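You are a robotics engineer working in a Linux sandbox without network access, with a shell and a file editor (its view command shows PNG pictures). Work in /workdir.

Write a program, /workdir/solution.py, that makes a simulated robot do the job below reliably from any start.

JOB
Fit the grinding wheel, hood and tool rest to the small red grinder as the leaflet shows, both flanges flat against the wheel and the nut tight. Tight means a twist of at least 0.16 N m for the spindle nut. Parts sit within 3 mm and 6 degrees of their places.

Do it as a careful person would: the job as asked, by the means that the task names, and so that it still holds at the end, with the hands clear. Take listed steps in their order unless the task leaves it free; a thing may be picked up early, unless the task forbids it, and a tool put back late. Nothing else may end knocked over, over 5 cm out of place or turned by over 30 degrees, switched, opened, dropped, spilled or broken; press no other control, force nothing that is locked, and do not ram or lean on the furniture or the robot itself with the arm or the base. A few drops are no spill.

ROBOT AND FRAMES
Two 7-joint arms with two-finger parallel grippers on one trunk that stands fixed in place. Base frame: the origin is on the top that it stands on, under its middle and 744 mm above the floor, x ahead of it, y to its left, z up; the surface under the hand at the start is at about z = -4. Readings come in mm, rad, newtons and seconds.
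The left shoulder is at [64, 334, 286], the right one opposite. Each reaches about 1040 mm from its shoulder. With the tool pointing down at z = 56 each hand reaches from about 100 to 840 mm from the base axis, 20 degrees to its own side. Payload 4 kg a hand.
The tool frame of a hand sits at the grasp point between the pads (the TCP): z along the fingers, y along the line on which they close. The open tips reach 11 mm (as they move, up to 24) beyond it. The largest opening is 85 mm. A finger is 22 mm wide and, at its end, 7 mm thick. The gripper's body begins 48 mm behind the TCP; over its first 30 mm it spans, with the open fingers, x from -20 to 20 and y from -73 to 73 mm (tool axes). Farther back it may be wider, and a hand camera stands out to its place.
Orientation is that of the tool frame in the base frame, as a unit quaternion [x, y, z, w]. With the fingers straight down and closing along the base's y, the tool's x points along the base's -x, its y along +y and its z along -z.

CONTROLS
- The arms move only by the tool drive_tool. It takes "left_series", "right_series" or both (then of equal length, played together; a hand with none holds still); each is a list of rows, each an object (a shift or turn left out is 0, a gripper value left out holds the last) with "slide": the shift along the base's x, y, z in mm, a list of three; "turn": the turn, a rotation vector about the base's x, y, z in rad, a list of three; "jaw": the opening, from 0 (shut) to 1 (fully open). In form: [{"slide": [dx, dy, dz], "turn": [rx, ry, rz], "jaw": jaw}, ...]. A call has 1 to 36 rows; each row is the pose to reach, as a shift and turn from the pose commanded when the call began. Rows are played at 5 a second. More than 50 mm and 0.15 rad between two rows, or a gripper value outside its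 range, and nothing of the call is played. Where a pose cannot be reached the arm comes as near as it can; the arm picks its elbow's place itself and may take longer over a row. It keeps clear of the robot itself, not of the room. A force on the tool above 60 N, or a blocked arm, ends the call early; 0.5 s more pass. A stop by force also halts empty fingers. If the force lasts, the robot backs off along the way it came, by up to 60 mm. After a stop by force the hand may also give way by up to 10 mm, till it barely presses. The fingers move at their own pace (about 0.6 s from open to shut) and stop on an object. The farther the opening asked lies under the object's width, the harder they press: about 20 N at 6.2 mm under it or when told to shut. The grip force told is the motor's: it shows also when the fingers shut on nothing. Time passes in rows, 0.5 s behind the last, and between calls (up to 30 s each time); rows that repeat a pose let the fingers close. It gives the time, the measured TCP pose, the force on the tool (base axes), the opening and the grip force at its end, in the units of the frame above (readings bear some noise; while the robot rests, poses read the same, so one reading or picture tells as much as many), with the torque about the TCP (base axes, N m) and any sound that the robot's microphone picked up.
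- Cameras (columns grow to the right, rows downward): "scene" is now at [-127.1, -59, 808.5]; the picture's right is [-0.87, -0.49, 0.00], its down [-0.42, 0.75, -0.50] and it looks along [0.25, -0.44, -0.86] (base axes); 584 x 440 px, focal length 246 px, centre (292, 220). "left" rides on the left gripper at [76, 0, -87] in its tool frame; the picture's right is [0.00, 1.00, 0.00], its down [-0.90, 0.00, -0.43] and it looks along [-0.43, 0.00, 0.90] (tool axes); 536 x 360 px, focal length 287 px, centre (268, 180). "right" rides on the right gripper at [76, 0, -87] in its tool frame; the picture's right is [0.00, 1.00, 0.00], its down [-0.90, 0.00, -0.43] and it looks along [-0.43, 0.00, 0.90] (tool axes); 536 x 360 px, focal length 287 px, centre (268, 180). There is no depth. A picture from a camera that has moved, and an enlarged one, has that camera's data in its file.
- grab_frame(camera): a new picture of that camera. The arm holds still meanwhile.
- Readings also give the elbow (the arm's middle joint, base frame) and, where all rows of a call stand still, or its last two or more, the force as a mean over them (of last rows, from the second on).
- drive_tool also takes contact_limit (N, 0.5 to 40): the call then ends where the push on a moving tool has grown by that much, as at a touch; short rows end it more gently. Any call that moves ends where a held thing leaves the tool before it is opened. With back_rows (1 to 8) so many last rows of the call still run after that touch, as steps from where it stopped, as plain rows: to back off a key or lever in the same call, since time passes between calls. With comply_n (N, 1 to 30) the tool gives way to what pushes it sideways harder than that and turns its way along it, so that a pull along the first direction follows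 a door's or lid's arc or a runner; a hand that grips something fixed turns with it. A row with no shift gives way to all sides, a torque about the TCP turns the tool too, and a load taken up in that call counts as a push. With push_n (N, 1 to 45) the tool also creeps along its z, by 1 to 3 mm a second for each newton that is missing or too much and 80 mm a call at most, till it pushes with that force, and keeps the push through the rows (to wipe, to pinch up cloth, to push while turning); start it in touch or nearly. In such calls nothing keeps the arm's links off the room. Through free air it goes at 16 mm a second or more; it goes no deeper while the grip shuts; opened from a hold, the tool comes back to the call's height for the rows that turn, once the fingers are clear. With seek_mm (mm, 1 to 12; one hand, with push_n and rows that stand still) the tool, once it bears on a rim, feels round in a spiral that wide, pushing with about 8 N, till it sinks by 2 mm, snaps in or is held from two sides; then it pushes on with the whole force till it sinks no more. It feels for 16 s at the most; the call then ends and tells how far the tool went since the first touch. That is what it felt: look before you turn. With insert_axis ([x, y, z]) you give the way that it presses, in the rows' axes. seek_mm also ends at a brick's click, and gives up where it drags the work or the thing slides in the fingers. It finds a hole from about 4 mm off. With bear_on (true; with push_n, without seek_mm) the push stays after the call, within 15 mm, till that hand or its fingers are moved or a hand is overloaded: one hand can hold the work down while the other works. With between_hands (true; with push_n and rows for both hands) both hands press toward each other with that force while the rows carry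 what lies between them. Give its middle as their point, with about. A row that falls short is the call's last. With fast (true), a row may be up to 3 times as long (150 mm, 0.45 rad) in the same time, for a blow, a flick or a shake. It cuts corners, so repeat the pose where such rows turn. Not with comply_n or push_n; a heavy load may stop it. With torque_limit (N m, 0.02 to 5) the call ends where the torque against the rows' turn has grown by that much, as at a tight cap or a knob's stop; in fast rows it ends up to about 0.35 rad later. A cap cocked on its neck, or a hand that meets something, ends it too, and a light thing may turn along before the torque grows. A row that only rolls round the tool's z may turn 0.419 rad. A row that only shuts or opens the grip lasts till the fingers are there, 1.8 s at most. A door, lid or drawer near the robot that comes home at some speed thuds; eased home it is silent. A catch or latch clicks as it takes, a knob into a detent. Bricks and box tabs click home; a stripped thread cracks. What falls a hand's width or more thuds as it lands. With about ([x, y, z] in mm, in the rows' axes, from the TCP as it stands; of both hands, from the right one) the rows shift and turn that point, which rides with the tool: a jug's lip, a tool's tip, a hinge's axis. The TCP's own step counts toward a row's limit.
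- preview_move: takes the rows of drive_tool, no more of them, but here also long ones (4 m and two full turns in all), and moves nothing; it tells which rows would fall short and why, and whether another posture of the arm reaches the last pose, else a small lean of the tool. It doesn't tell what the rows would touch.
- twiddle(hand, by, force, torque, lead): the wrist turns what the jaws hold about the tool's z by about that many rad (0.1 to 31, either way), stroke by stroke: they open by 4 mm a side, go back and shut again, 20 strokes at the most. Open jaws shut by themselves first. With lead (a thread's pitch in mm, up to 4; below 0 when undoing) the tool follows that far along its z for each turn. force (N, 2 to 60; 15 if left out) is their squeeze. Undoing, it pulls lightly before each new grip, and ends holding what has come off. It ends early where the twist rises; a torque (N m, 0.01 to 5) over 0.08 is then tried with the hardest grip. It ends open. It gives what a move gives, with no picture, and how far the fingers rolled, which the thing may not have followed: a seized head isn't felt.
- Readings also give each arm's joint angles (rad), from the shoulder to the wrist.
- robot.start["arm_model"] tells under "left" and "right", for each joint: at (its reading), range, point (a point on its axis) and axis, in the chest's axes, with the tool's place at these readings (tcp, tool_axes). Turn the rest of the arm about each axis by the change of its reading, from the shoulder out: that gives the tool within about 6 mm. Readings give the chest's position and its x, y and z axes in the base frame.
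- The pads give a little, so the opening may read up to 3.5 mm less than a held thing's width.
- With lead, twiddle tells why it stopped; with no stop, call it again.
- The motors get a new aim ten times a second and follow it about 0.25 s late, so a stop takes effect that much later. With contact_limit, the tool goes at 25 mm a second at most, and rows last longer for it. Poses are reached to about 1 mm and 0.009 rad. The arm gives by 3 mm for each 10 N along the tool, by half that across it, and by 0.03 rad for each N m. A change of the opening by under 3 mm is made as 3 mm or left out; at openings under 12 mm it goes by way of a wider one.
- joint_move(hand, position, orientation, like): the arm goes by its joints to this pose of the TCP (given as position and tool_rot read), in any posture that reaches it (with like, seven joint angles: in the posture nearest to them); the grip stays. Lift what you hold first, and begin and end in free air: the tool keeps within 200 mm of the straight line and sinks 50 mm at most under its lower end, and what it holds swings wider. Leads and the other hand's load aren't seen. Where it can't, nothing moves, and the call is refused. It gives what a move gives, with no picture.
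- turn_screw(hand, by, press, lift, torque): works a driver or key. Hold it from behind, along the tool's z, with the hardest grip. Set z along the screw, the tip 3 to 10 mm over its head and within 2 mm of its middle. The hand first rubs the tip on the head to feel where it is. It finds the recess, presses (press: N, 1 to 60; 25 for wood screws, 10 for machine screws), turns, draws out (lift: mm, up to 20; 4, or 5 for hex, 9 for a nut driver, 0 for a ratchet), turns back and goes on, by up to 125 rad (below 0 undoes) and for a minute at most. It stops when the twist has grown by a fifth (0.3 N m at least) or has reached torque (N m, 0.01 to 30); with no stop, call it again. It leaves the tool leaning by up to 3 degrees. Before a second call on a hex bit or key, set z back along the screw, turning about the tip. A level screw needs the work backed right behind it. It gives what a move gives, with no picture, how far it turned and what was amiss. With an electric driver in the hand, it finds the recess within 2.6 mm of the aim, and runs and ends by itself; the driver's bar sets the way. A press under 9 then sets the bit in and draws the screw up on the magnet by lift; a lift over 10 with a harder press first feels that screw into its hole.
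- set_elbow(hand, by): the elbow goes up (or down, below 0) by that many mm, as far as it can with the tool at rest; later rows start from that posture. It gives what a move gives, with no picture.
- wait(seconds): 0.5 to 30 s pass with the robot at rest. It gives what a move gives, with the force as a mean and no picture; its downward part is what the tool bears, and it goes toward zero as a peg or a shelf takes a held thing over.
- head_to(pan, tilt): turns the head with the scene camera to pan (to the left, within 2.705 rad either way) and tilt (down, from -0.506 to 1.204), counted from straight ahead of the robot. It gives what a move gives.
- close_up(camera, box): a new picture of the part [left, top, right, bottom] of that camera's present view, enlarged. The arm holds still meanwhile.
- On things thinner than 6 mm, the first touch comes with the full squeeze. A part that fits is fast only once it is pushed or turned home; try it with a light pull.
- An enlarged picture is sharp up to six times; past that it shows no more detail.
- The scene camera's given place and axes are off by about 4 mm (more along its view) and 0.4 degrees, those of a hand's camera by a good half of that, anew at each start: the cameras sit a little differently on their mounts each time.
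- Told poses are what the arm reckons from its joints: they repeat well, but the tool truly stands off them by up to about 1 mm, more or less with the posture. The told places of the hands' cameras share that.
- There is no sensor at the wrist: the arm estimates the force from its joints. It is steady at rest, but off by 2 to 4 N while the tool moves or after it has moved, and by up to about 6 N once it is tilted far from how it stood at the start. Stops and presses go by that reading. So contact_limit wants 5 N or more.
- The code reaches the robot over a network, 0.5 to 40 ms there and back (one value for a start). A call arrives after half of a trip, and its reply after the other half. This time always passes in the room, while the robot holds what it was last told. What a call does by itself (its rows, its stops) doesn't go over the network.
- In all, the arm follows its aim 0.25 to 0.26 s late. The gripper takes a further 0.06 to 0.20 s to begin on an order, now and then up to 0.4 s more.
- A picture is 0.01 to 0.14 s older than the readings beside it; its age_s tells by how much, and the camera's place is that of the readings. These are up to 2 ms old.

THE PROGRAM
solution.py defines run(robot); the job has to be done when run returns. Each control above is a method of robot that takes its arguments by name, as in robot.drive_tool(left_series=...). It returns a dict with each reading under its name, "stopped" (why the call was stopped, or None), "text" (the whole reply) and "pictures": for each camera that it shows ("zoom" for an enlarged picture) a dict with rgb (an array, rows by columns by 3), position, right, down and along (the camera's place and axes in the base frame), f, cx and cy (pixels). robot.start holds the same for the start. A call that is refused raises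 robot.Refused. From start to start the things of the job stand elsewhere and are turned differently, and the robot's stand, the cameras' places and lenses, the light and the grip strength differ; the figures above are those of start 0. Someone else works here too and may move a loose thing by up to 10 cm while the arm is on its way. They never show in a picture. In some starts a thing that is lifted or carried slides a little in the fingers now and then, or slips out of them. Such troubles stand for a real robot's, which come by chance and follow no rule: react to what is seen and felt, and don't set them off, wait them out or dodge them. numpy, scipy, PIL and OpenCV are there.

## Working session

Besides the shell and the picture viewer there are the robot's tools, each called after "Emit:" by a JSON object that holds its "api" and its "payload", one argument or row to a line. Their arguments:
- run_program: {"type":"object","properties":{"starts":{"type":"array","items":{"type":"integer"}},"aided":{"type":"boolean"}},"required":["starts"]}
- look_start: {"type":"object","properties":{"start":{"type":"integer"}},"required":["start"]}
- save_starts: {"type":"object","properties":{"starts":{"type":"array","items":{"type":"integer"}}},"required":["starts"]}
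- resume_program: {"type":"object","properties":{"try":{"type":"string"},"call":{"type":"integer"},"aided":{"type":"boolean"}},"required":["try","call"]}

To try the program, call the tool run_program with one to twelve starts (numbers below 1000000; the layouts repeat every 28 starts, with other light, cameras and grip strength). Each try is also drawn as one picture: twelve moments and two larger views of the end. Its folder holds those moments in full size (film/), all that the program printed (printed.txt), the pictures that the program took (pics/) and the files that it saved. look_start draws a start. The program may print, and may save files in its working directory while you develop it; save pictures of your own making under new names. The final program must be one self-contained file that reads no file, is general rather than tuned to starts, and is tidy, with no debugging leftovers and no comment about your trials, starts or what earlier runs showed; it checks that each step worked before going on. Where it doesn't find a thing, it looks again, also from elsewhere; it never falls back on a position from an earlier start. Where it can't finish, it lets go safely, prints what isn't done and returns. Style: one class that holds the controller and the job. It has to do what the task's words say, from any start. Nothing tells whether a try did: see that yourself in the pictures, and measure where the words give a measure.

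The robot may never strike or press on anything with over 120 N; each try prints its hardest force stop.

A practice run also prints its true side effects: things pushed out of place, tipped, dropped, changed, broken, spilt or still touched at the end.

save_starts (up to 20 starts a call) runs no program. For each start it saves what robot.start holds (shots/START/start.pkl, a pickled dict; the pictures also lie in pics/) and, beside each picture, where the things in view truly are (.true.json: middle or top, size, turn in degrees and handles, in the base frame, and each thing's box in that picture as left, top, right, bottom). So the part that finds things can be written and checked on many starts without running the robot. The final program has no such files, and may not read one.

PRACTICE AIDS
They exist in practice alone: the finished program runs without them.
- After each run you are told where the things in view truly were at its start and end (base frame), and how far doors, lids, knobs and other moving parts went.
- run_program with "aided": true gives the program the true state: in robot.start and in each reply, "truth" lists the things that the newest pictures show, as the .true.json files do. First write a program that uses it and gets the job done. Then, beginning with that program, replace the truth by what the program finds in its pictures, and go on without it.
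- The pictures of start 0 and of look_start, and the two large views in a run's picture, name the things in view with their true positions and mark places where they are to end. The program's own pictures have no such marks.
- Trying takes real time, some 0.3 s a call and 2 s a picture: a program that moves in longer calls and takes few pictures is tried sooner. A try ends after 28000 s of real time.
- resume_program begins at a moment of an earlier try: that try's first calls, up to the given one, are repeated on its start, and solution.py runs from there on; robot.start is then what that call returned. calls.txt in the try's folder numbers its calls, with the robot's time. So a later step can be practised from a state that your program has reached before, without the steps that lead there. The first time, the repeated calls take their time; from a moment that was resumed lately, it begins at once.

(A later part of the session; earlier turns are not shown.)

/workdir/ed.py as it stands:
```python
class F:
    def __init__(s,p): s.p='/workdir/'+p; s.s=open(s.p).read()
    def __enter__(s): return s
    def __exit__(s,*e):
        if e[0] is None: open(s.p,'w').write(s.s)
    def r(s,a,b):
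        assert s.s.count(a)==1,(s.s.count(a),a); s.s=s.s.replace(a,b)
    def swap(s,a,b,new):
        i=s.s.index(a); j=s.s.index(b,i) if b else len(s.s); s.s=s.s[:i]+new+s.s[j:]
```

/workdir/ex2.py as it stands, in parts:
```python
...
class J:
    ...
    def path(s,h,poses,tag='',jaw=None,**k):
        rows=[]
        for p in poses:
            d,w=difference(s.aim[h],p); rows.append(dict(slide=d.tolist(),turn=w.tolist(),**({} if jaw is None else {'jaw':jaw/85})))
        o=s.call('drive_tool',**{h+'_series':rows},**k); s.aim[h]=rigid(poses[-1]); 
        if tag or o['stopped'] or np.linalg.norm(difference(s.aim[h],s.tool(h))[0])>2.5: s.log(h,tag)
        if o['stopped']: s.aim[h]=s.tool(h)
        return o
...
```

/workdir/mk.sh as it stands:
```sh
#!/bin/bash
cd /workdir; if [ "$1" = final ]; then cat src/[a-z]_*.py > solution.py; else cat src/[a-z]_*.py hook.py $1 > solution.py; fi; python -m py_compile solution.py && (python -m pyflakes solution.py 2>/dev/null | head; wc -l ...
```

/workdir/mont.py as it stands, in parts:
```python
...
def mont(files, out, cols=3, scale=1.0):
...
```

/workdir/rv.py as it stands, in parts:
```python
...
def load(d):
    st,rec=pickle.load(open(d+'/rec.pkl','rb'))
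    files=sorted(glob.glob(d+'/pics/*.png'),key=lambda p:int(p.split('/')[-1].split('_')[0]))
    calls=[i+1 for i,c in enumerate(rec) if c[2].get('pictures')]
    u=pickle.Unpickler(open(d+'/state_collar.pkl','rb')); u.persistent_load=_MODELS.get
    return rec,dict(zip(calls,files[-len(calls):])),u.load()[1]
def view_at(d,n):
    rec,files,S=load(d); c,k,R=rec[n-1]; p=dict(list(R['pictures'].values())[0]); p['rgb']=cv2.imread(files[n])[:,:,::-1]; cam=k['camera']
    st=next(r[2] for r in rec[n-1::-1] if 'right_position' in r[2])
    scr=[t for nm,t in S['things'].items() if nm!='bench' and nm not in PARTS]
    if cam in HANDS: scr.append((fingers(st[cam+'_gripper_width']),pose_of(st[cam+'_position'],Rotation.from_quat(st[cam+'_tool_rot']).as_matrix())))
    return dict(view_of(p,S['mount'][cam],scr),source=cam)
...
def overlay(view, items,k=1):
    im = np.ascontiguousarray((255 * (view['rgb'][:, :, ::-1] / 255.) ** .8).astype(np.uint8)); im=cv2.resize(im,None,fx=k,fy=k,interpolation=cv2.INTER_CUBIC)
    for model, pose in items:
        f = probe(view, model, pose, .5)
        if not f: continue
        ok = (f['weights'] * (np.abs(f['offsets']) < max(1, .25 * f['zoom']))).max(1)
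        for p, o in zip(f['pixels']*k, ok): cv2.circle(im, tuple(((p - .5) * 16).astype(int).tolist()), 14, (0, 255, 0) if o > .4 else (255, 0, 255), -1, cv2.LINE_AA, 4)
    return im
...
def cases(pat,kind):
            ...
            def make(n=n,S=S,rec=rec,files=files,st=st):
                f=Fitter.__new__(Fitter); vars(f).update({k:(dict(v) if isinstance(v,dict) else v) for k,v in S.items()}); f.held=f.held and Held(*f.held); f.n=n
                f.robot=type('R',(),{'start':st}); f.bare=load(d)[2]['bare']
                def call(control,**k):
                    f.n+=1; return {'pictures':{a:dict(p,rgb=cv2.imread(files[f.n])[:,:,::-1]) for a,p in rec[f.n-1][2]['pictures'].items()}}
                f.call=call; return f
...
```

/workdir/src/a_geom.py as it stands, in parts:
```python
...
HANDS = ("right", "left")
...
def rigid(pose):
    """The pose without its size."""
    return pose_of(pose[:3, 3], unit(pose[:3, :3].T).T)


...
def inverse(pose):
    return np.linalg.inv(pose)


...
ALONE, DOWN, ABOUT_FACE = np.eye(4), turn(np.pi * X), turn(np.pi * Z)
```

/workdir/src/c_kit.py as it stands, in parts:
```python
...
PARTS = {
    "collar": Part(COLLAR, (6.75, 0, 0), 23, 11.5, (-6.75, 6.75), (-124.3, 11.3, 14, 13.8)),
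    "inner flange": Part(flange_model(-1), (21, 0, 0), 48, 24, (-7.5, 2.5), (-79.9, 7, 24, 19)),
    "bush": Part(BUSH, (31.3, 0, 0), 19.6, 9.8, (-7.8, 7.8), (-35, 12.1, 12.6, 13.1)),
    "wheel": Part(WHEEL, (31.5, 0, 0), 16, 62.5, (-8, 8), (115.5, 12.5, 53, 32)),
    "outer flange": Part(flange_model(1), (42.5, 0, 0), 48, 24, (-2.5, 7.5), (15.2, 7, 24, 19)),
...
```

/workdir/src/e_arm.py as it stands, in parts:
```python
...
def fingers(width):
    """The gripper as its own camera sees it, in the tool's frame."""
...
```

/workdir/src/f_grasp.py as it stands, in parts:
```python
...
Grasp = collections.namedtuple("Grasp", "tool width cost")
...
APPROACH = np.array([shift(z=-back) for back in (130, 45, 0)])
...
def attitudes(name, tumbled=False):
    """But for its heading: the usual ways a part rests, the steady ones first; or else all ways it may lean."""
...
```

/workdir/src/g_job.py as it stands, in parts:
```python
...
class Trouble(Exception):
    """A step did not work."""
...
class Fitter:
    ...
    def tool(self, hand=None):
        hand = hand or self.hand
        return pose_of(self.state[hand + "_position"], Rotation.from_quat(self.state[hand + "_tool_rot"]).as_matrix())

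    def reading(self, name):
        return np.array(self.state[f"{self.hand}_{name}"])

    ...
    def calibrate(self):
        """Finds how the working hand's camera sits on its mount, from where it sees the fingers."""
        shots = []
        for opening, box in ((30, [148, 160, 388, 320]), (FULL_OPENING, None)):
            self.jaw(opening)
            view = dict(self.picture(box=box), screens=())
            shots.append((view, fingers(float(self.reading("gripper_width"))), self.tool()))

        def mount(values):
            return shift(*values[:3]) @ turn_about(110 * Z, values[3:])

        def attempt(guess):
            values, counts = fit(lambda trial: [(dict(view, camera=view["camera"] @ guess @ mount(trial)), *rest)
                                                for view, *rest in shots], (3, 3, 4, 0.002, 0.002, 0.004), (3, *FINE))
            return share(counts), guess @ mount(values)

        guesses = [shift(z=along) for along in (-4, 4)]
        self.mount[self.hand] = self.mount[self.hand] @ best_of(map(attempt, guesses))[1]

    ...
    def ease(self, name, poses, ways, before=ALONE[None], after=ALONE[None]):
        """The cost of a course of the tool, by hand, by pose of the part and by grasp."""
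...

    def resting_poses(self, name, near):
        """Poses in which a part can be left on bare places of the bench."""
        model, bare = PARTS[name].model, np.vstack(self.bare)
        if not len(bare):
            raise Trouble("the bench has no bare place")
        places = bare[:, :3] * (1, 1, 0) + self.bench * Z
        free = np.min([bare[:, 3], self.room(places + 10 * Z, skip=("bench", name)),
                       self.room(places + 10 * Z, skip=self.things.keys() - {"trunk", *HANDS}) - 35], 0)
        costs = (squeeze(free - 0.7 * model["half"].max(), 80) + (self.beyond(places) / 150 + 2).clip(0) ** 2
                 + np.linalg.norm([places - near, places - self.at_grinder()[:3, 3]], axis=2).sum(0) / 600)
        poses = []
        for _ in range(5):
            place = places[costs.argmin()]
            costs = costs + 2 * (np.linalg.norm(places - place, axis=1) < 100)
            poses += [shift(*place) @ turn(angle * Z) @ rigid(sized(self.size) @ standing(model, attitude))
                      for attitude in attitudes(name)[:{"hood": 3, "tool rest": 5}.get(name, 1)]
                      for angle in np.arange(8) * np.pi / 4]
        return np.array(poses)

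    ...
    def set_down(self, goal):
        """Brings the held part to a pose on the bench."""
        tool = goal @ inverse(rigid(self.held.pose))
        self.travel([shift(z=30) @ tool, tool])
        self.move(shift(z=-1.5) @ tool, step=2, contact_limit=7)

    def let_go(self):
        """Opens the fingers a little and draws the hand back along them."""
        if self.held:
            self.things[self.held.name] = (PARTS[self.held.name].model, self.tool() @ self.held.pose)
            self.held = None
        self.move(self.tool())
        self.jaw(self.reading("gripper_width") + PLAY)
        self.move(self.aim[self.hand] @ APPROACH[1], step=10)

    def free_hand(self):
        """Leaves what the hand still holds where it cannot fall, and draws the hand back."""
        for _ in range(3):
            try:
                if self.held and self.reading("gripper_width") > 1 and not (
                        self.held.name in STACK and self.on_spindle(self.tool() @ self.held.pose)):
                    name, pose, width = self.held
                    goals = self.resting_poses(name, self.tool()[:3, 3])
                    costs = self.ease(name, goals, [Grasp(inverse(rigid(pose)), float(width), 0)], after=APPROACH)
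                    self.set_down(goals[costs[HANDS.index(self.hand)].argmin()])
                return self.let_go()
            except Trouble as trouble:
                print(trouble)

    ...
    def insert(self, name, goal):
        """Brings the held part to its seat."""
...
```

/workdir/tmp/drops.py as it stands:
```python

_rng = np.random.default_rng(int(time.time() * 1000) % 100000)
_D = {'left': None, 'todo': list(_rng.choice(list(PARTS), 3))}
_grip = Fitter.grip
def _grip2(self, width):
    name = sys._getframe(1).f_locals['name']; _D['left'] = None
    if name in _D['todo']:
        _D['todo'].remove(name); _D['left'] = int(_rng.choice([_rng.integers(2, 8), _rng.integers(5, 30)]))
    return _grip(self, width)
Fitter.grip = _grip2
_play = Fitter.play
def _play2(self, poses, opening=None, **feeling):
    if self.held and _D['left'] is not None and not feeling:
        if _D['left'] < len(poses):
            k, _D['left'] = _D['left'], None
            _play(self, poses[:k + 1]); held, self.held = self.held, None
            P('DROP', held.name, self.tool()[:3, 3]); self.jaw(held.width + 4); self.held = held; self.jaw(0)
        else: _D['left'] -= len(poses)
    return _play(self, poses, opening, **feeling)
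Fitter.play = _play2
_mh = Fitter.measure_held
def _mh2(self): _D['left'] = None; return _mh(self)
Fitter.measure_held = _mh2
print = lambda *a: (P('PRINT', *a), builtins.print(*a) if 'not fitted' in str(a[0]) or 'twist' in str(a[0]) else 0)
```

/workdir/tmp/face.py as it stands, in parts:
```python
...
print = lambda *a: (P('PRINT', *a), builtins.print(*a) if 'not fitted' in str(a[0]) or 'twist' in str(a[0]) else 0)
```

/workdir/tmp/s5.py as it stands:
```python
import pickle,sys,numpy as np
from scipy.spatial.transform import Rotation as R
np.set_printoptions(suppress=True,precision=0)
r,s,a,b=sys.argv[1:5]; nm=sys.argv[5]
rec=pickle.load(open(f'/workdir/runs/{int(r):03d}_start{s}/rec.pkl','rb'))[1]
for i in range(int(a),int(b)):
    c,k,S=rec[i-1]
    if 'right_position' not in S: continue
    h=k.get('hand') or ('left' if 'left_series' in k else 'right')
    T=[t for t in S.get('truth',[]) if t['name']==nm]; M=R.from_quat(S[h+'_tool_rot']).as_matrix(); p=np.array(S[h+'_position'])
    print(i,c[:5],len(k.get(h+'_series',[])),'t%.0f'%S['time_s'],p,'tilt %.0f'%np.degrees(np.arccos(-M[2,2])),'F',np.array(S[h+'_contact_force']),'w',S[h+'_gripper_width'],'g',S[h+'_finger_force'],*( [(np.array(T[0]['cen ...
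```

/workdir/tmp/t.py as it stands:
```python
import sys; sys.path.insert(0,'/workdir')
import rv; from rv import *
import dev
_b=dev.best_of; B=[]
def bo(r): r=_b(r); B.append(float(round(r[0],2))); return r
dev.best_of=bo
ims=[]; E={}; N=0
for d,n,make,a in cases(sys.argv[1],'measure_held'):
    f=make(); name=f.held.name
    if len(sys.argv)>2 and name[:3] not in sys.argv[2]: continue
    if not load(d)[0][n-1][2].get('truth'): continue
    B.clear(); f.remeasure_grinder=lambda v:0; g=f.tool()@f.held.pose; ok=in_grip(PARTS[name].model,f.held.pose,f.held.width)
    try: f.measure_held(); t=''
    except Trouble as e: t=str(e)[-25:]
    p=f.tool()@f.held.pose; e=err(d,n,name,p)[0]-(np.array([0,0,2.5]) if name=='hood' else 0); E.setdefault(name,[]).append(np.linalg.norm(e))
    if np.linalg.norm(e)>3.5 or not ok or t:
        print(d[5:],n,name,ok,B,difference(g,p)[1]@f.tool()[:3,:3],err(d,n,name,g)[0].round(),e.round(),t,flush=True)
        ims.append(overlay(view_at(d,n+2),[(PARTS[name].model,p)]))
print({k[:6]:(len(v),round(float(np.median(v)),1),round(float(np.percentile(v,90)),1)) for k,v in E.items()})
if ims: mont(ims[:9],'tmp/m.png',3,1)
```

```bash
cd /workdir && python - <<'EOF'
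from ed import F
with F('src/g_job.py') as f:
    f.r('''return np.array(self.state[f"{self.hand}_{name}"])''','''return np.float64(self.state[f"{self.hand}_{name}"])''')
    f.r('fingers(float(self.reading("gripper_width")))','fingers(self.reading("gripper_width"))')
    f.r('float(width), 0)','width, 0)')
import numpy as np; print(repr(np.float64([1,2,3])),repr(np.float64(2)),np.__version__)
EOF
sed -i 's/f.held=f.held and Held(\*f.held)/f.held=f.held and Held(*f.held[:2],float(f.held[2]))/' rv.py
export OMP_NUM_THREADS=1 OPENBLAS_NUM_THREADS=1; python tmp/t.py 'runs/04*' > tmp/o1.txt 2>&1 & python tmp/t.py 'runs/0[56]*' > tmp/o2.txt 2>&1; wait; cat tmp/o1.txt tmp/o2.txt
```

```text
array([1., 2., 3.]) np.float64(2.0) 2.3.5
043_start115 472 tool rest True [0.61, 1.27] [-0.01 -1.21 -0.01] [-1. 21.  2.] [-2. -2. -3.]  way round in the fingers
043_start87 433 tool rest True [0.64, 1.39] [ 0.01 -1.17  0.  ] [ 1. 21.  4.] [-0. -1.  1.]  way round in the fingers
047_start57 461 hood True [1.32] [ 0.01  0.01 -0.  ] [-0. -0.  1.] [-0. -1.  5.] 
{'collar': (32, 1.3, 2.0), 'inner ': (32, 1.3, 2.1), 'bush': (32, 1.3, 2.6), 'wheel': (32, 1.1, 2.0), 'outer ': (32, 1.4, 2.2), 'nut': (32, 1.3, 2.1), 'hood': (35, 1.7, 3.1), 'tool r': (37, 1.3, 2.4)}
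050_start77 105 collar True [1.07, 1.15] [ 0.   -0.48 -0.  ] [-1.  2. -3.] [-2.  3.  1.]  way round in the fingers
050_start77 162 inner flange True [0.52, 0.65] [-0.01 -0.39  0.01] [-0.  1.  0.] [-1. -0.  5.]  way round in the fingers
050_start77 187 bush True [1.06, 1.07] [-0.01 -0.75  0.  ] [-0.  2. -3.] [-0. -0.  6.]  way round in the fingers
050_start77 212 wheel True [1.5] [0.01 0.09 0.  ] [-1.  1. -1.] [ 2.  0. -7.] 
050_start77 245 outer flange True [0.53, 0.7] [ 0.02 -1.19 -0.02] [-0.  2. -1.] [-1. -5. -5.]  way round in the fingers
050_start77 368 nut True [0.65, 0.7] [ 0.   -1.56  0.  ] [-0.  1. -0.] [ -0. -10.   0.]  way round in the fingers
050_start77 409 nut True [0.64, 0.69] [-0.   -0.99 -0.  ] [0. 1. 1.] [-1. -5.  5.]  way round in the fingers
050_start91 108 collar True [1.07, 1.18] [-0.01 -0.47  0.  ] [ 0.  1. -1.] [0. 1. 4.]  way round in the fingers
050_start91 133 inner flange True [0.76, 0.83] [ 0.   -0.62 -0.  ] [-0.  1. -1.] [-0. -1.  6.]  way round in the fingers
050_start91 158 bush True [1.19, 1.22] [-0.   -0.53  0.  ] [ 0.  0. -1.] [-0.  1.  1.]  way round in the fingers
050_start91 184 wheel True [1.52] [-0.03  0.1  -0.  ] [-0.  0.  5.] [ 3. -0.  7.] 
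050_start91 210 outer flange True [0.89, 0.96] [-0.   -1.54  0.01] [-0.  1. -1.] [  0. -13.  11.]  way round in the fingers
050_start91 235 nut True [1.04, 1.08] [-0.01 -0.5   0.01] [ 0.  1. -1.] [ 2. -0. -8.]  way round in the fingers
051_start76 107 collar True [0.82, 0.87] [ 0.   -0.47 -0.  ] [-0. -0. -1.] [-1.  1.  4.]  way round in the fingers
051_start76 132 inner flange True [0.42, 0.54] [0. 0. 0.] [-0. -1. -1.] [-0. -1. -1.] s not show in the fingers
051_start76 157 bush True [0.91, 0.93] [-0.01 -0.56  0.  ] [-0.  0. -1.] [-1.  0.  4.]  way round in the fingers
051_start76 183 wheel True [1.52] [0.01 0.12 0.  ] [-0. -0. -1.] [ 3.  2. -3.] 
051_start76 209 outer flange True [0.44, 0.82] [-0.   -1.69  0.  ] [-1.  1. -2.] [ 10. -15.  14.]  way round in the fingers
051_start76 234 nut True [0.71, 0.78] [-0.  -0.4  0. ] [-0.  1. -1.] [ 1.  0. -8.]  way round in the fingers
051_start88 113 collar True [0.86, 0.92] [-0.   -0.46  0.  ] [ 0. -1. -0.] [1. 1. 6.]  way round in the fingers
051_start88 139 inner flange True [0.33, 0.53] [0. 0. 0.] [-0. -0. -1.] [-0. -0. -1.] s not show in the fingers
051_start88 164 bush True [1.12, 1.12] [-0.   -0.49  0.  ] [ 0. -0. -0.] [0. 1. 3.]  way round in the fingers
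051_start88 189 wheel True [1.49] [-0.   0.1 -0. ] [-0. -1. -1.] [ 4. -1. -2.] 
051_start88 215 outer flange True [0.33, 0.82] [ 0.   -1.61 -0.  ] [-0.  0. -0.] [  0. -17.  13.]  way round in the fingers
051_start88 240 nut True [0.94, 0.94] [ 0.   -0.12 -0.  ] [-1.  1. -1.] [-2.  0. 13.] 
051_start92 105 collar True [1.12, 1.18] [-0.   -0.37  0.  ] [-0.  1. -1.] [-1.  2.  2.]  way round in the fingers
051_start92 130 inner flange True [0.53, 0.77] [-0.   -0.37  0.  ] [-0.  1. -1.] [-0.  1.  1.]  way round in the fingers
051_start92 155 bush True [1.04, 1.12] [-0.   -0.52 -0.  ] [-0.  1. -2.] [-1.  2. -0.]  way round in the fingers
051_start92 187 wheel True [1.55] [0.02 0.11 0.  ] [ 0.  1. -1.] [5. 1. 0.] 
051_start92 213 outer flange True [0.36, 0.8] [-0.01 -1.62  0.01] [ 1.  1. -0.] [  1. -18.  13.]  way round in the fingers
051_start92 281 nut True [0.73, 0.95] [ 0.   -0.55 -0.  ] [-1.  0.  1.] [-0. -1. -6.]  way round in the fingers
052_start76 183 wheel True [1.49] [ 0.   -0.03  0.  ] [-0. -0. -1.] [-1. -1. -4.] 
055_start77 672 tool rest True [0.89, 1.41] [ 0.01  0.44 -0.  ] [ 0. 14.  6.] [-0.  4. -5.]  way round in the fingers
057_start135 541 hood True [1.34] [ 0.01  0.   -0.  ] [ 0.  0. -1.] [ 0. -1. -4.] 
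058_start135 168 inner flange True [0.78, 1.25] [-0.    0.02 -0.  ] [1. 6. 0.] [-0.  4. -5.] 
058_start74 798 hood True [1.47] [ 0.  0. -0.] [-1.  1. -1.] [-1.  1. -4.] 
060_start136 626 hood True [0.78, 1.06] [ 0.14  0.06 -0.04] [ 4. -2. 10.] [ 4. -1.  4.] 
060_start146 210 wheel True [1.6] [-0.01 -0.02 -0.  ] [-0.  0. -0.] [-1.  0. -5.] 
061_start136 691 hood False [0.98, 0.98] [ 0.01 -0.   -0.  ] [  2.  -2. -25.] [  2.  -1. -28.] 
{'collar': (43, 1.4, 2.9), 'inner ': (43, 1.5, 2.4), 'bush': (41, 1.5, 2.6), 'wheel': (42, 1.4, 4.6), 'outer ': (61, 1.2, 2.7), 'nut': (38, 1.4, 7.8), 'hood': (33, 2.1, 3.6), 'tool r': (33, 1.3, 2.2)}
```

```bash
cd /workdir && python - <<'EOF'
import pickle
for d,n in (('050_start77',105),('051_start88',113),('052_start76',183)):
    rec=pickle.load(open(f'runs/{d}/rec.pkl','rb'))[1]; print([ (c,k.get('box')) for c,k,_ in rec[n:n+3]])
EOF
grep -m3 'measure_held' runs/051_start88/log.txt | cut -c1-150; python - <<'EOF'
import sys; sys.path.insert(0,'/workdir')
from rv import *
ims=[]
for d,n,make,a in list(cases('runs/051_start88','measure_held'))[:3]:
    f=make(); ims.append(overlay(view_at(d,n+2),[(PARTS[f.held.name].model,f.tool()@f.held.pose)])); print(f.mount[f.hand][:3,3],load(d)[2]['mount'][f.hand][:3,3],len(load(d)[1]),len(glob.glob(d+'/pics/*.png')))
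mont(ims,'tmp/m.png',3,1)
EOF
```

```text
[('grab_frame', None), ('close_up', [157, 167, 370, 310]), ('drive_tool', None)]
[('grab_frame', None), ('close_up', [160, 159, 380, 306]), ('drive_tool', None)]
[('grab_frame', None), ('close_up', [38, 46, 496, 353]), ('drive_tool', None)]
 115   176   fit 41 measure_held_collar share 0.53 134 [289.2  58.3 103.8] y-88.9 t0.6 k1.029 f698 score 1.58
 141   210   fit 45 measure_held_inner flange share 0.87 142 [288.8  57.4 102.3] y-89.3 t0.2 k1.032 f580 score 1.87
 166   241   fit 49 measure_held_bush share 0.72 172 [288.2  57.2 102.7] y-88.9 t0.3 k1.030 f737 score 1.70
[-1.24  0.57  1.32] [-1.24  0.57  1.32] 85 89
[-1.24  0.57  1.32] [-1.24  0.57  1.32] 85 89
[-1.24  0.57  1.32] [-1.24  0.57  1.32] 85 89
```

View /workdir/tmp/m.png

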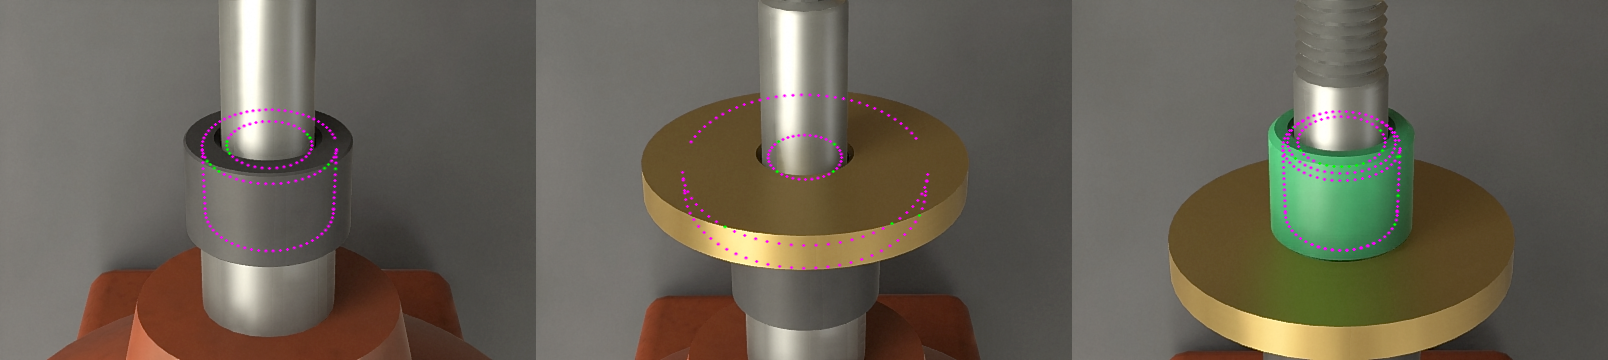

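```bash
cd /workdir && python - <<'EOF'
from ed import F
with F('src/g_job.py') as f:
    f.r('''    def resting_poses(self, name, near):
        """Poses in which a part can be left on bare places of the bench."""''','''    def resting_poses(self, name, near, stances=()):
        """Poses in which a part can be left on bare places of the bench; in steady attitudes, if none are given."""''')
    f.r('''for attitude in attitudes(name)[:{"hood": 3''','''for attitude in stances or attitudes(name)[:{"hood": 3''')
    f.r('''    def let_go(self):''','''    def lay_aside(self):
        """Brings the held part to the bench: in a steady attitude if the hand can, or else as it hangs."""
        name, pose, width = self.held
        for stances in ([], [self.tool() @ rigid(pose), DOWN @ rigid(pose)]):
            goals = self.resting_poses(name, self.tool()[:3, 3], stances)
            costs = self.ease(name, goals, [Grasp(inverse(rigid(pose)), width, 0)], after=APPROACH)
            if np.isfinite(costs[HANDS.index(self.hand)]).any():
                return self.set_down(goals[costs[HANDS.index(self.hand)].argmin()])
        raise Trouble(f"there is no room for the {name}")

    def let_go(self):''')
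    f.swap('''                    name, pose, width = self.held
                    goals = self.resting_poses''','''                return self.let_go()''','''                    self.lay_aside()
''')
EOF
grep -n "def free_hand" -A12 src/g_job.py; grep -E 'PRINT|PLAN hood|note hood|held hood' runs/061_start74/log.txt | sed 's/  */ /g; s/k1.000//; s/k0.9..//' | cut -c1-175 | tail -15; python tmp/s5.py 61 74 666 675 'wheel hood';  python tmp/s5.py 61 74 716 726 'wheel hood'
```

```text
674:    def free_hand(self):
675-        """Leaves what the hand still holds where it cannot fall, and draws the hand back."""
676-        for _ in range(3):
677-            try:
678-                if self.held and self.reading("gripper_width") > 1 and not (
679-                        self.held.name in STACK and self.on_spindle(self.tool() @ self.held.pose)):
680-                    self.lay_aside()
681-                return self.let_go()
682-            except Trouble as trouble:
683-                print(trouble)
684-
685-    def clear_away(self, name):
686-        """Takes a part off the spindle again, and leaves it on the bench."""
 662 904 PLAN hood left final w12 c0.9 tips [ 0. 84.6 1.4] z [ 0. -0.3 -1. ] x [ 0. 1. -0.3] tilts 13 15
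 673 920 PRINT the hood has slipped
 689 951 note hood [124.8 513.2 11.3] y-78.1 t86.5  ERR [-0.2 0.6 -0. ] true [132.0, 536.0, 13.0] yaw 112.0 tilt 90
 689 951 PLAN hood left REGRASP [ 48.1 -159. 12.9] y-90.0 t90.0  w4 c2.4 tips [-2.8 62.8 31.3] z [-1. -0.1 0.2] x [-0.3 0.4 -0.9] tilts 18 15
 710 1011 PLAN hood left final w12 c2.4 tips [ -6.4 80.1 -19.8] z [-1. -0. -0.3] x [ 0.3 0. -1. ] tilts 15 75
 724 1029 PRINT the hood has slipped
 740 1058 note hood [ 139. -166.1 22.4] y143.9 t96.2  ERR [ 0.9 -1.3 -1.6] true [160.0, -154.0, 26.0] yaw 158.0 tilt 94
 740 1058 PLAN hood left REGRASP [336.6 -65.2 -13.8] y180.0 t44.0  w4 c3.8 tips [ 1.6 -27.6 65.4] z [-0.7 -0.7 -0.2] x [-0.7 0.7 0.2] tilts 40 54
 759 1111 PLAN hood left final w12 c0.4 tips [ 0. 86.1 -3.2] z [ 0. -0. -1.] x [0. 1. 0.] tilts 44 0
 764 1120 PRINT the hood is not where it should be
 780 1150 note hood [327.1 -61.4 -14.8] y-175.0 t43.6  ERR [1.6 0.4 0.4] true [324.0, -72.0, 7.0] yaw -175.0 tilt 44
 780 1150 PLAN hood left final w12 c0.9 tips [ 0. 84.6 1.4] z [ 0. -0.3 -1. ] x [ 0. 1. -0.3] tilts 29 15
 797 1177 held hood [-81.7 -0.3 46.8] ERR [-1.5 0.3 0.1] true [253.0, 125.0, 151.0] yaw -94.0 tilt 1 G [228.8 158.2 94.4] y-94.3 t0.0 
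 805 1188 note hood [226.5 127.2 94.4] y-94.3 t0.0  ERR [1. 0.5 2.8] true [248.0, 125.0, 101.0] yaw -94.0 tilt 2
 840 1253 note hood [228.9 125.3 94.4] y-94.3 t0.0  ERR [ 3.5 -1.4 2.8] true [248.0, 125.0, 101.0] yaw -94.0 tilt 2
666 drive 1 t912 [225. 519. 210.] tilt 13 F [ 1.  0. -0.] w 84.7 g 0.0 [-62.   2. 161.] 3
668 drive 3 t913 [207. 524. 128.] tilt 13 F [ 0.  1. -1.] w 21.5 g 0.1 [-61.   1.  76.] 3
670 drive 1 t915 [206. 524. 130.] tilt 12 F [ 0.  1. -2.] w 21.5 g 0.1 [-61.   0.  77.] 3
671 drive 2 t917 [197. 526.  86.] tilt 12 F [ 1.  1. -2.] w 21.5 g 0.1 [-62.  -0.  32.] 3
672 drive 1 t918 [197. 526.  86.] tilt 12 F [-0.  2. -0.] w 11.5 g 22.2 [-62.   0.  31.] 2
673 drive 5 t920 [195. 526. 118.] tilt 12 F [ 0.  2. -2.] w 0.0 g 19.4 [-54. -28.  78.] 111
674 drive 1 t921 [195. 526. 118.] tilt 12 F [ 0.  2. -2.] w 0.0 g 18.3 [-41.   6. 115.] 90
716 drive 3 t1017 [ 127. -158.   76.] tilt 16 F [ 0.  2. -1.] w 21.1 g 0.0 [-28.  57.  58.] 90
718 drive 1 t1018 [ 126. -157.   75.] tilt 16 F [ 1.  2. -1.] w 21.1 g 0.0 [-27.  55.  58.] 90
719 drive 2 t1020 [ 126. -170.   32.] tilt 16 F [ 2.  0. -1.] w 21.1 g 0.1 [-27.  56.  13.] 90
720 drive 1 t1021 [ 126. -170.   32.] tilt 16 F [ 1. -0. -1.] w 11.5 g 22.3 [-27.  56.  13.] 90
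721 drive 5 t1023 [ 126. -170.   66.] tilt 16 F [ 1.  1. -1.] w 11.5 g 22.4 [-27.  56.  13.] 90
722 drive 8 t1025 [ 126. -170.  177.] tilt 16 F [ 1.  1. -2.] w 11.5 g 22.4 [-26.  57.  13.] 90
723 set_e 0 t1026 [ 126. -170.  176.] tilt 16 F [ 1.  1. -2.] w 11.5 g 23.4 [-26.  57.  12.] 90
724 drive 36 t1029 [ 242. -176.  101.] tilt 16 F [ 1.  2. -1.] w 0.0 g 16.7 [-1. 90. 69.] 94
725 drive 1 t1030 [ 242. -176.  101.] tilt 16 F [ 1.  2. -1.] w 0.0 g 16.8 [-1. 90. 69.] 94
```

```bash
cd /workdir && tail -1 tmp/drops.py > tmp/quiet.py && ./mk.sh tmp/quiet.py && awk 'length>120' src/*.py && cp -r src old/src_ctx11b
```

```text
1937 solution.py
```

Emit:
{"api": "run_program", "payload": {
  "starts": [136,147,148,149,150,151,152,153,154,155,156,157],
  "aided": true
}}

```text
start 136: the program ran to its end; ended at 955 s after 625 calls; force stops 0; side effects: none; picture: runs/062_start136/film.png
truly, at the start (base frame, mm): spacer collar middle [142.0, -730.0, 19.0], turned -4.0 degrees; wheel flange middle [139.0, -771.0, 31.0], turned 176.0 degrees; grinding wheel middle [124.0, -963.0, 68.0], turned -4.0 degrees; wheel flange middle [131.0, -868.0, 31.0], turned -4.0 degrees; tool rest middle [199.0, -263.0, 37.0], turned -128.0 degrees; wheel hood middle [137.0, -158.0, 68.0], turned -74.0 degrees; spindle nut middle [128.0, -909.0, 24.0], turned -4.0 degrees; leaflet middle [418.0, -634.0, 142.0], turned -99.0 degrees; burnt clutch shoe middle [307.0, -67.0, 8.0], turned -86.0 degrees; burnt clutch shoe middle [311.0, 8.0, 8.0], turned -93.0 degrees; leaflet middle [521.0, 234.0, 142.0], turned -93.0 degrees; relined clutch shoe middle [315.0, 82.0, 8.0], turned -106.0 degrees; knurled nut middle [328.0, 153.0, 5.0], turned -93.0 degrees
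truly, at the end (base frame, mm): spacer collar middle [177.0, -575.0, 95.0], turned -3.0 degrees; wheel flange middle [177.0, -586.0, 95.0], turned 177.0 degrees; grinding wheel middle [176.0, -599.0, 94.0], turned -3.0 degrees; tool rest middle [97.0, -595.0, 71.0], turned -93.0 degrees; wheel hood middle [196.0, -602.0, 102.0], turned -93.0 degrees; spindle nut middle [175.0, -623.0, 95.0], turned -3.0 degrees; leaflet middle [418.0, -634.0, 142.0], turned -99.0 degrees; wheel rack middle [133.0, -851.0, 14.0], turned -94.0 degrees

start 147: the program ran to its end; ended at 750 s after 523 calls; force stops 0; side effects: none; picture: runs/062_start147/film.png
truly, at the start (base frame, mm): spacer collar middle [186.0, 3.0, 20.0], turned 18.0 degrees; wheel flange middle [198.0, -36.0, 32.0], turned -162.0 degrees; reducing bush middle [212.0, -79.0, 18.0], turned 18.0 degrees; grinding wheel middle [256.0, -216.0, 69.0], turned 18.0 degrees; wheel flange middle [227.0, -127.0, 32.0], turned 18.0 degrees; tool rest middle [242.0, 381.0, 28.0], turned -167.0 degrees; wheel hood middle [305.0, 496.0, 68.0], turned -71.0 degrees; spindle nut middle [240.0, -166.0, 25.0], turned 18.0 degrees; leaflet middle [518.0, 66.0, 134.0], turned -87.0 degrees; peg holder middle [378.0, 466.0, 16.0], turned -71.0 degrees; wheel rack middle [222.0, -111.0, 15.0], turned -72.0 degrees; burnt clutch shoe middle [341.0, 633.0, 9.0], turned -83.0 degrees
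truly, at the end (base frame, mm): spacer collar middle [241.0, 119.0, 95.0], turned 0.0 degrees; grinding wheel middle [241.0, 95.0, 94.0], turned 0.0 degrees; wheel flange middle [241.0, 83.0, 95.0], turned 0.0 degrees; tool rest middle [163.0, 95.0, 71.0], turned -90.0 degrees; wheel hood middle [261.0, 95.0, 102.0], turned -90.0 degrees; spindle nut middle [241.0, 72.0, 95.0], turned 0.0 degrees; leaflet middle [518.0, 66.0, 134.0], turned -87.0 degrees; wheel rack middle [222.0, -111.0, 15.0], turned -72.0 degrees

start 148: the program ran to its end; ended at 735 s after 515 calls; force stops 0; side effects: none; picture: runs/062_start148/film.png
truly, at the start (base frame, mm): spacer collar middle [278.0, -171.0, 12.0], turned -20.0 degrees; wheel flange middle [264.0, -210.0, 24.0], turned 160.0 degrees; reducing bush middle [248.0, -253.0, 10.0], turned -20.0 degrees; grinding wheel middle [199.0, -390.0, 61.0], turned -20.0 degrees; wheel flange middle [231.0, -301.0, 24.0], turned -20.0 degrees; tool rest middle [282.0, 304.0, 30.0], turned 147.0 degrees; wheel hood middle [256.0, 397.0, 61.0], turned -131.0 degrees; spindle nut middle [217.0, -340.0, 17.0], turned -20.0 degrees; leaflet middle [520.0, 21.0, 121.0], turned -87.0 degrees; wheel rack middle [237.0, -285.0, 7.0], turned -110.0 degrees
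truly, at the end (base frame, mm): spacer collar middle [219.0, 28.0, 88.0], turned -5.0 degrees; grinding wheel middle [216.0, 4.0, 87.0], turned -5.0 degrees; tool rest middle [138.0, 11.0, 64.0], turned -95.0 degrees; wheel hood middle [236.0, 2.0, 95.0], turned -95.0 degrees; spindle nut middle [214.0, -20.0, 88.0], turned 175.0 degrees; leaflet middle [520.0, 21.0, 121.0], turned -87.0 degrees; wheel rack middle [237.0, -285.0, 7.0], turned -110.0 degrees; peg holder middle [266.0, 318.0, 8.0], turned -131.0 degrees

start 149: the program ran to its end; ended at 937 s after 670 calls; force stops 0; side effects: none; picture: runs/062_start149/film.png
truly, at the start (base frame, mm): wheel flange middle [189.0, -35.0, 27.0], turned 152.0 degrees; grinding wheel middle [103.0, -200.0, 63.0], turned -28.0 degrees; tool rest middle [566.0, 298.0, 23.0], turned 112.0 degrees; wheel hood middle [499.0, 482.0, 63.0], turned -159.0 degrees; spindle nut middle [127.0, -154.0, 20.0], turned -28.0 degrees; leaflet middle [547.0, 23.0, 118.0], turned -122.0 degrees; peg holder middle [471.0, 409.0, 11.0], turned -159.0 degrees; wheel rack middle [153.0, -104.0, 10.0], turned -118.0 degrees
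truly, at the end (base frame, mm): spacer collar middle [292.0, 135.0, 89.0], turned -41.0 degrees; grinding wheel middle [277.0, 117.0, 88.0], turned -41.0 degrees; wheel flange middle [269.0, 108.0, 89.0], turned -41.0 degrees; tool rest middle [219.0, 167.0, 65.0], turned -131.0 degrees; wheel hood middle [292.0, 105.0, 96.0], turned -131.0 degrees; spindle nut middle [261.0, 99.0, 90.0], turned 139.0 degrees; leaflet middle [547.0, 23.0, 118.0], turned -122.0 degrees; wheel rack middle [153.0, -104.0, 10.0], turned -118.0 degrees; peg holder middle [471.0, 409.0, 11.0], turned -159.0 degrees

start 150: the program ran to its end; ended at 883 s after 564 calls; force stops 0; side effects: none; picture: runs/062_start150/film.png
truly, at the start (base frame, mm): spacer collar middle [311.0, -619.0, 19.0], turned -31.0 degrees; wheel flange middle [290.0, -654.0, 31.0], turned 149.0 degrees; reducing bush middle [267.0, -693.0, 17.0], turned -31.0 degrees; grinding wheel middle [194.0, -816.0, 67.0], turned -31.0 degrees; wheel flange middle [242.0, -736.0, 31.0], turned -31.0 degrees; tool rest middle [188.0, -97.0, 36.0], turned -151.0 degrees; wheel hood middle [180.0, -33.0, 67.0], turned -109.0 degrees; spindle nut middle [221.0, -771.0, 24.0], turned -31.0 degrees; wheel rack middle [250.0, -722.0, 14.0], turned -121.0 degrees; burnt clutch shoe middle [363.0, 90.0, 8.0], turned -87.0 degrees; burnt clutch shoe middle [369.0, 165.0, 8.0], turned -94.0 degrees
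truly, at the end (base frame, mm): spacer collar middle [226.0, -415.0, 94.0], turned -4.0 degrees; wheel flange middle [225.0, -426.0, 94.0], turned 176.0 degrees; grinding wheel middle [224.0, -438.0, 93.0], turned -4.0 degrees; tool rest middle [146.0, -433.0, 70.0], turned -93.0 degrees; wheel hood middle [244.0, -440.0, 100.0], turned -94.0 degrees; spindle nut middle [223.0, -462.0, 94.0], turned -4.0 degrees; leaflet middle [496.0, -389.0, 121.0], turned -95.0 degrees; peg holder middle [218.0, -102.0, 15.0], turned -109.0 degrees; wheel rack middle [250.0, -722.0, 14.0], turned -121.0 degrees

start 151: the program ran to its end; ended at 763 s after 513 calls; force stops 0; side effects: none; picture: runs/062_start151/film.png
truly, at the start (base frame, mm): spacer collar middle [236.0, -33.0, 12.0], turned -9.0 degrees; wheel flange middle [230.0, -74.0, 24.0], turned 171.0 degrees; grinding wheel middle [201.0, -262.0, 61.0], turned -9.0 degrees; wheel flange middle [215.0, -169.0, 24.0], turned -9.0 degrees; tool rest middle [326.0, 397.0, 20.0], turned -29.0 degrees; wheel hood middle [184.0, 452.0, 61.0], turned -125.0 degrees; spindle nut middle [209.0, -209.0, 18.0], turned -9.0 degrees; burnt clutch shoe middle [401.0, 570.0, 2.0], turned -87.0 degrees; leaflet middle [539.0, 83.0, 129.0], turned -93.0 degrees; burnt clutch shoe middle [407.0, 645.0, 2.0], turned -94.0 degrees; wheel rack middle [218.0, -152.0, 7.0], turned -99.0 degrees; relined clutch shoe middle [258.0, 579.0, 2.0], turned -98.0 degrees
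truly, at the end (base frame, mm): spacer collar middle [261.0, 65.0, 88.0], turned 175.0 degrees; grinding wheel middle [259.0, 41.0, 87.0], turned -5.0 degrees; wheel flange middle [258.0, 29.0, 88.0], turned -5.0 degrees; tool rest middle [181.0, 46.0, 64.0], turned -94.0 degrees; wheel hood middle [279.0, 40.0, 95.0], turned -94.0 degrees; spindle nut middle [257.0, 17.0, 88.0], turned -4.0 degrees; leaflet middle [539.0, 83.0, 129.0], turned -93.0 degrees; wheel rack middle [218.0, -152.0, 7.0], turned -99.0 degrees; peg holder middle [202.0, 375.0, 8.0], turned -125.0 degrees

start 152: the program ran to its end; ended at 826 s after 564 calls; force stops 0; side effects: none; picture: runs/062_start152/film.png
truly, at the start (base frame, mm): spacer collar middle [265.0, 46.0, 20.0], turned -24.0 degrees; wheel flange middle [248.0, 9.0, 32.0], turned 156.0 degrees; reducing bush middle [230.0, -32.0, 19.0], turned -24.0 degrees; grinding wheel middle [170.0, -163.0, 69.0], turned -24.0 degrees; wheel flange middle [209.0, -78.0, 32.0], turned -24.0 degrees; tool rest middle [313.0, 488.0, 38.0], turned -124.0 degrees; wheel hood middle [190.0, 509.0, 69.0], turned -51.0 degrees; spindle nut middle [192.0, -115.0, 25.0], turned -24.0 degrees; leaflet middle [498.0, 151.0, 130.0], turned -93.0 degrees; burnt clutch shoe middle [291.0, 682.0, 10.0], turned -82.0 degrees; burnt clutch shoe middle [289.0, 757.0, 10.0], turned -89.0 degrees; peg holder middle [269.0, 505.0, 16.0], turned -51.0 degrees; wheel rack middle [216.0, -63.0, 15.0], turned -114.0 degrees; relined clutch shoe middle [288.0, 831.0, 9.0], turned -102.0 degrees; relined clutch shoe middle [147.0, 677.0, 9.0], turned -93.0 degrees; relined clutch shoe middle [144.0, 752.0, 9.0], turned -84.0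 degrees
truly, at the end (base frame, mm): spacer collar middle [199.0, 167.0, 95.0], turned 1.0 degrees; grinding wheel middle [200.0, 143.0, 94.0], turned 1.0 degrees; wheel flange middle [200.0, 130.0, 95.0], turned 1.0 degrees; tool rest middle [122.0, 140.0, 71.0], turned -89.0 degrees; wheel hood middle [220.0, 143.0, 102.0], turned -89.0 degrees; spindle nut middle [201.0, 119.0, 96.0], turned -179.0 degrees; leaflet middle [498.0, 151.0, 130.0], turned -93.0 degrees; wheel rack middle [216.0, -63.0, 15.0], turned -114.0 degrees

start 153: the program ran to its end; ended at 935 s after 614 calls; force stops 0; side effects: none; picture: runs/062_start153/film.png
truly, at the start (base frame, mm): wheel flange middle [199.0, -44.0, 27.0], turned -169.0 degrees; grinding wheel middle [237.0, -232.0, 64.0], turned 11.0 degrees; wheel flange middle [218.0, -139.0, 27.0], turned 11.0 degrees; tool rest middle [377.0, 493.0, 23.0], turned -101.0 degrees; wheel hood middle [149.0, 569.0, 64.0], turned -95.0 degrees; spindle nut middle [226.0, -180.0, 20.0], turned 11.0 degrees; leaflet middle [541.0, 115.0, 123.0], turned -90.0 degrees; wheel rack middle [215.0, -123.0, 10.0], turned -79.0 degrees; burnt clutch shoe middle [295.0, 678.0, 4.0], turned -77.0 degrees; peg holder middle [204.0, 511.0, 11.0], turned -95.0 degrees; burnt clutch shoe middle [288.0, 752.0, 4.0], turned -84.0 degrees
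truly, at the end (base frame, mm): spacer collar middle [245.0, 156.0, 91.0], turned 6.0 degrees; grinding wheel middle [247.0, 132.0, 90.0], turned 6.0 degrees; wheel flange middle [248.0, 119.0, 91.0], turned 6.0 degrees; tool rest middle [168.0, 123.0, 66.0], turned -84.0 degrees; wheel hood middle [267.0, 134.0, 98.0], turned -84.0 degrees; spindle nut middle [250.0, 107.0, 91.0], turned 6.0 degrees; leaflet middle [541.0, 115.0, 123.0], turned -90.0 degrees; wheel rack middle [215.0, -122.0, 10.0], turned -79.0 degrees

start 154: the program ran to its end; ended at 1103 s after 772 calls; force stops 0; side effects: none; picture: runs/062_start154/film.png
truly, at the start (base frame, mm): spacer collar middle [248.0, -303.0, 20.0], turned 15.0 degrees; wheel flange middle [259.0, -344.0, 32.0], turned -165.0 degrees; reducing bush middle [271.0, -389.0, 18.0], turned 15.0 degrees; grinding wheel middle [311.0, -533.0, 71.0], turned 15.0 degrees; wheel flange middle [285.0, -440.0, 32.0], turned 15.0 degrees; tool rest middle [342.0, 131.0, 28.0], turned 16.0 degrees; wheel hood middle [120.0, 192.0, 70.0], turned -67.0 degrees; spindle nut middle [296.0, -480.0, 25.0], turned 15.0 degrees; leaflet middle [510.0, -137.0, 139.0], turned -82.0 degrees; wheel rack middle [281.0, -423.0, 15.0], turned -75.0 degrees
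truly, at the end (base frame, mm): spacer collar middle [212.0, -155.0, 98.0], turned 1.0 degrees; wheel flange middle [213.0, -167.0, 98.0], turned -179.0 degrees; grinding wheel middle [213.0, -180.0, 97.0], turned 1.0 degrees; tool rest middle [131.0, -182.0, 73.0], turned -89.0 degrees; wheel hood middle [234.0, -179.0, 105.0], turned -89.0 degrees; spindle nut middle [213.0, -204.0, 98.0], turned 1.0 degrees; leaflet middle [510.0, -137.0, 139.0], turned -82.0 degrees; wheel rack middle [280.0, -423.0, 15.0], turned -75.0 degrees; peg holder middle [198.0, 166.0, 16.0], turned -66.0 degrees
the nut turns no farther, but its twist reads low

start 155: the program ran to its end; ended at 738 s after 496 calls; force stops 0; side effects: none; picture: runs/062_start155/film.png
truly, at the start (base frame, mm): spacer collar middle [113.0, -633.0, 14.0], turned -34.0 degrees; wheel flange middle [91.0, -667.0, 25.0], turned 146.0 degrees; grinding wheel middle [-15.0, -824.0, 62.0], turned -34.0 degrees; wheel flange middle [37.0, -746.0, 25.0], turned -34.0 degrees; tool rest middle [397.0, -311.0, 21.0], turned -119.0 degrees; wheel hood middle [152.0, -121.0, 62.0], turned -84.0 degrees; spindle nut middle [14.0, -780.0, 19.0], turned -34.0 degrees; burnt clutch shoe middle [325.0, 38.0, 10.0], turned -4.0 degrees; burnt clutch shoe middle [319.0, -36.0, 4.0], turned -87.0 degrees; relined clutch shoe middle [331.0, 112.0, 3.0], turned -107.0 degrees
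truly, at the end (base frame, mm): spacer collar middle [177.0, -540.0, 89.0], turned -5.0 degrees; wheel flange middle [176.0, -551.0, 89.0], turned 175.0 degrees; grinding wheel middle [175.0, -564.0, 88.0], turned -5.0 degrees; tool rest middle [97.0, -558.0, 65.0], turned -94.0 degrees; wheel hood middle [195.0, -565.0, 96.0], turned -94.0 degrees; spindle nut middle [173.0, -587.0, 89.0], turned -4.0 degrees; leaflet middle [466.0, -688.0, 128.0], turned -88.0 degrees; wheel rack middle [47.0, -732.0, 9.0], turned -124.0 degrees

start 156: the program ran to its end; ended at 748 s after 519 calls; force stops 0; side effects: none; picture: runs/062_start156/film.png
truly, at the start (base frame, mm): spacer collar middle [438.0, -104.0, 17.0], turned -28.0 degrees; wheel flange middle [419.0, -139.0, 29.0], turned 152.0 degrees; reducing bush middle [398.0, -178.0, 16.0], turned -28.0 degrees; grinding wheel middle [332.0, -303.0, 65.0], turned -28.0 degrees; wheel flange middle [375.0, -222.0, 29.0], turned -28.0 degrees; tool rest middle [338.0, 352.0, 34.0], turned -18.0 degrees; wheel hood middle [252.0, 396.0, 65.0], turned -87.0 degrees; spindle nut middle [356.0, -257.0, 22.0], turned -28.0 degrees; leaflet middle [619.0, 64.0, 129.0], turned -84.0 degrees; wheel rack middle [383.0, -207.0, 12.0], turned -118.0 degrees; peg holder middle [312.0, 348.0, 13.0], turned -87.0 degrees
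truly, at the end (base frame, mm): spacer collar middle [300.0, 65.0, 91.0], turned 1.0 degrees; grinding wheel middle [300.0, 42.0, 90.0], turned 1.0 degrees; wheel flange middle [301.0, 30.0, 91.0], turned 1.0 degrees; tool rest middle [224.0, 40.0, 67.0], turned -88.0 degrees; wheel hood middle [320.0, 43.0, 98.0], turned -88.0 degrees; spindle nut middle [301.0, 18.0, 91.0], turned -178.0 degrees; wheel rack middle [383.0, -207.0, 12.0], turned -118.0 degrees; leaflet middle [619.0, 64.0, 129.0], turned -84.0 degrees; peg holder middle [312.0, 348.0, 13.0], turned -87.0 degrees

start 157: the program ran to its end; ended at 1217 s after 724 calls; force stops 0; side effects: none; picture: runs/062_start157/film.png
truly, at the start (base frame, mm): spacer collar middle [234.0, 40.0, 15.0], turned -32.0 degrees; wheel flange middle [211.0, 5.0, 27.0], turned 148.0 degrees; reducing bush middle [186.0, -34.0, 13.0], turned -32.0 degrees; grinding wheel middle [107.0, -159.0, 65.0], turned -32.0 degrees; wheel flange middle [158.0, -78.0, 27.0], turned -32.0 degrees; tool rest middle [518.0, 294.0, 23.0], turned -59.0 degrees; wheel hood middle [413.0, 545.0, 65.0], turned -117.0 degrees; spindle nut middle [136.0, -113.0, 20.0], turned -32.0 degrees; leaflet middle [457.0, -86.0, 131.0], turned -131.0 degrees; wheel rack middle [168.0, -63.0, 10.0], turned -122.0 degrees; peg holder middle [442.0, 470.0, 11.0], turned -117.0 degrees
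truly, at the end (base frame, mm): spacer collar middle [263.0, 186.0, 92.0], turned -42.0 degrees; grinding wheel middle [246.0, 168.0, 91.0], turned -42.0 degrees; wheel flange middle [238.0, 158.0, 92.0], turned -41.0 degrees; tool rest middle [187.0, 221.0, 67.0], turned -131.0 degrees; wheel hood middle [262.0, 155.0, 99.0], turned -132.0 degrees; spindle nut middle [230.0, 149.0, 92.0], turned 138.0 degrees; leaflet middle [457.0, -86.0, 131.0], turned -131.0 degrees; wheel rack middle [168.0, -63.0, 10.0], turned -122.0 degrees; peg holder middle [442.0, 470.0, 11.0], turned -117.0 degrees
```

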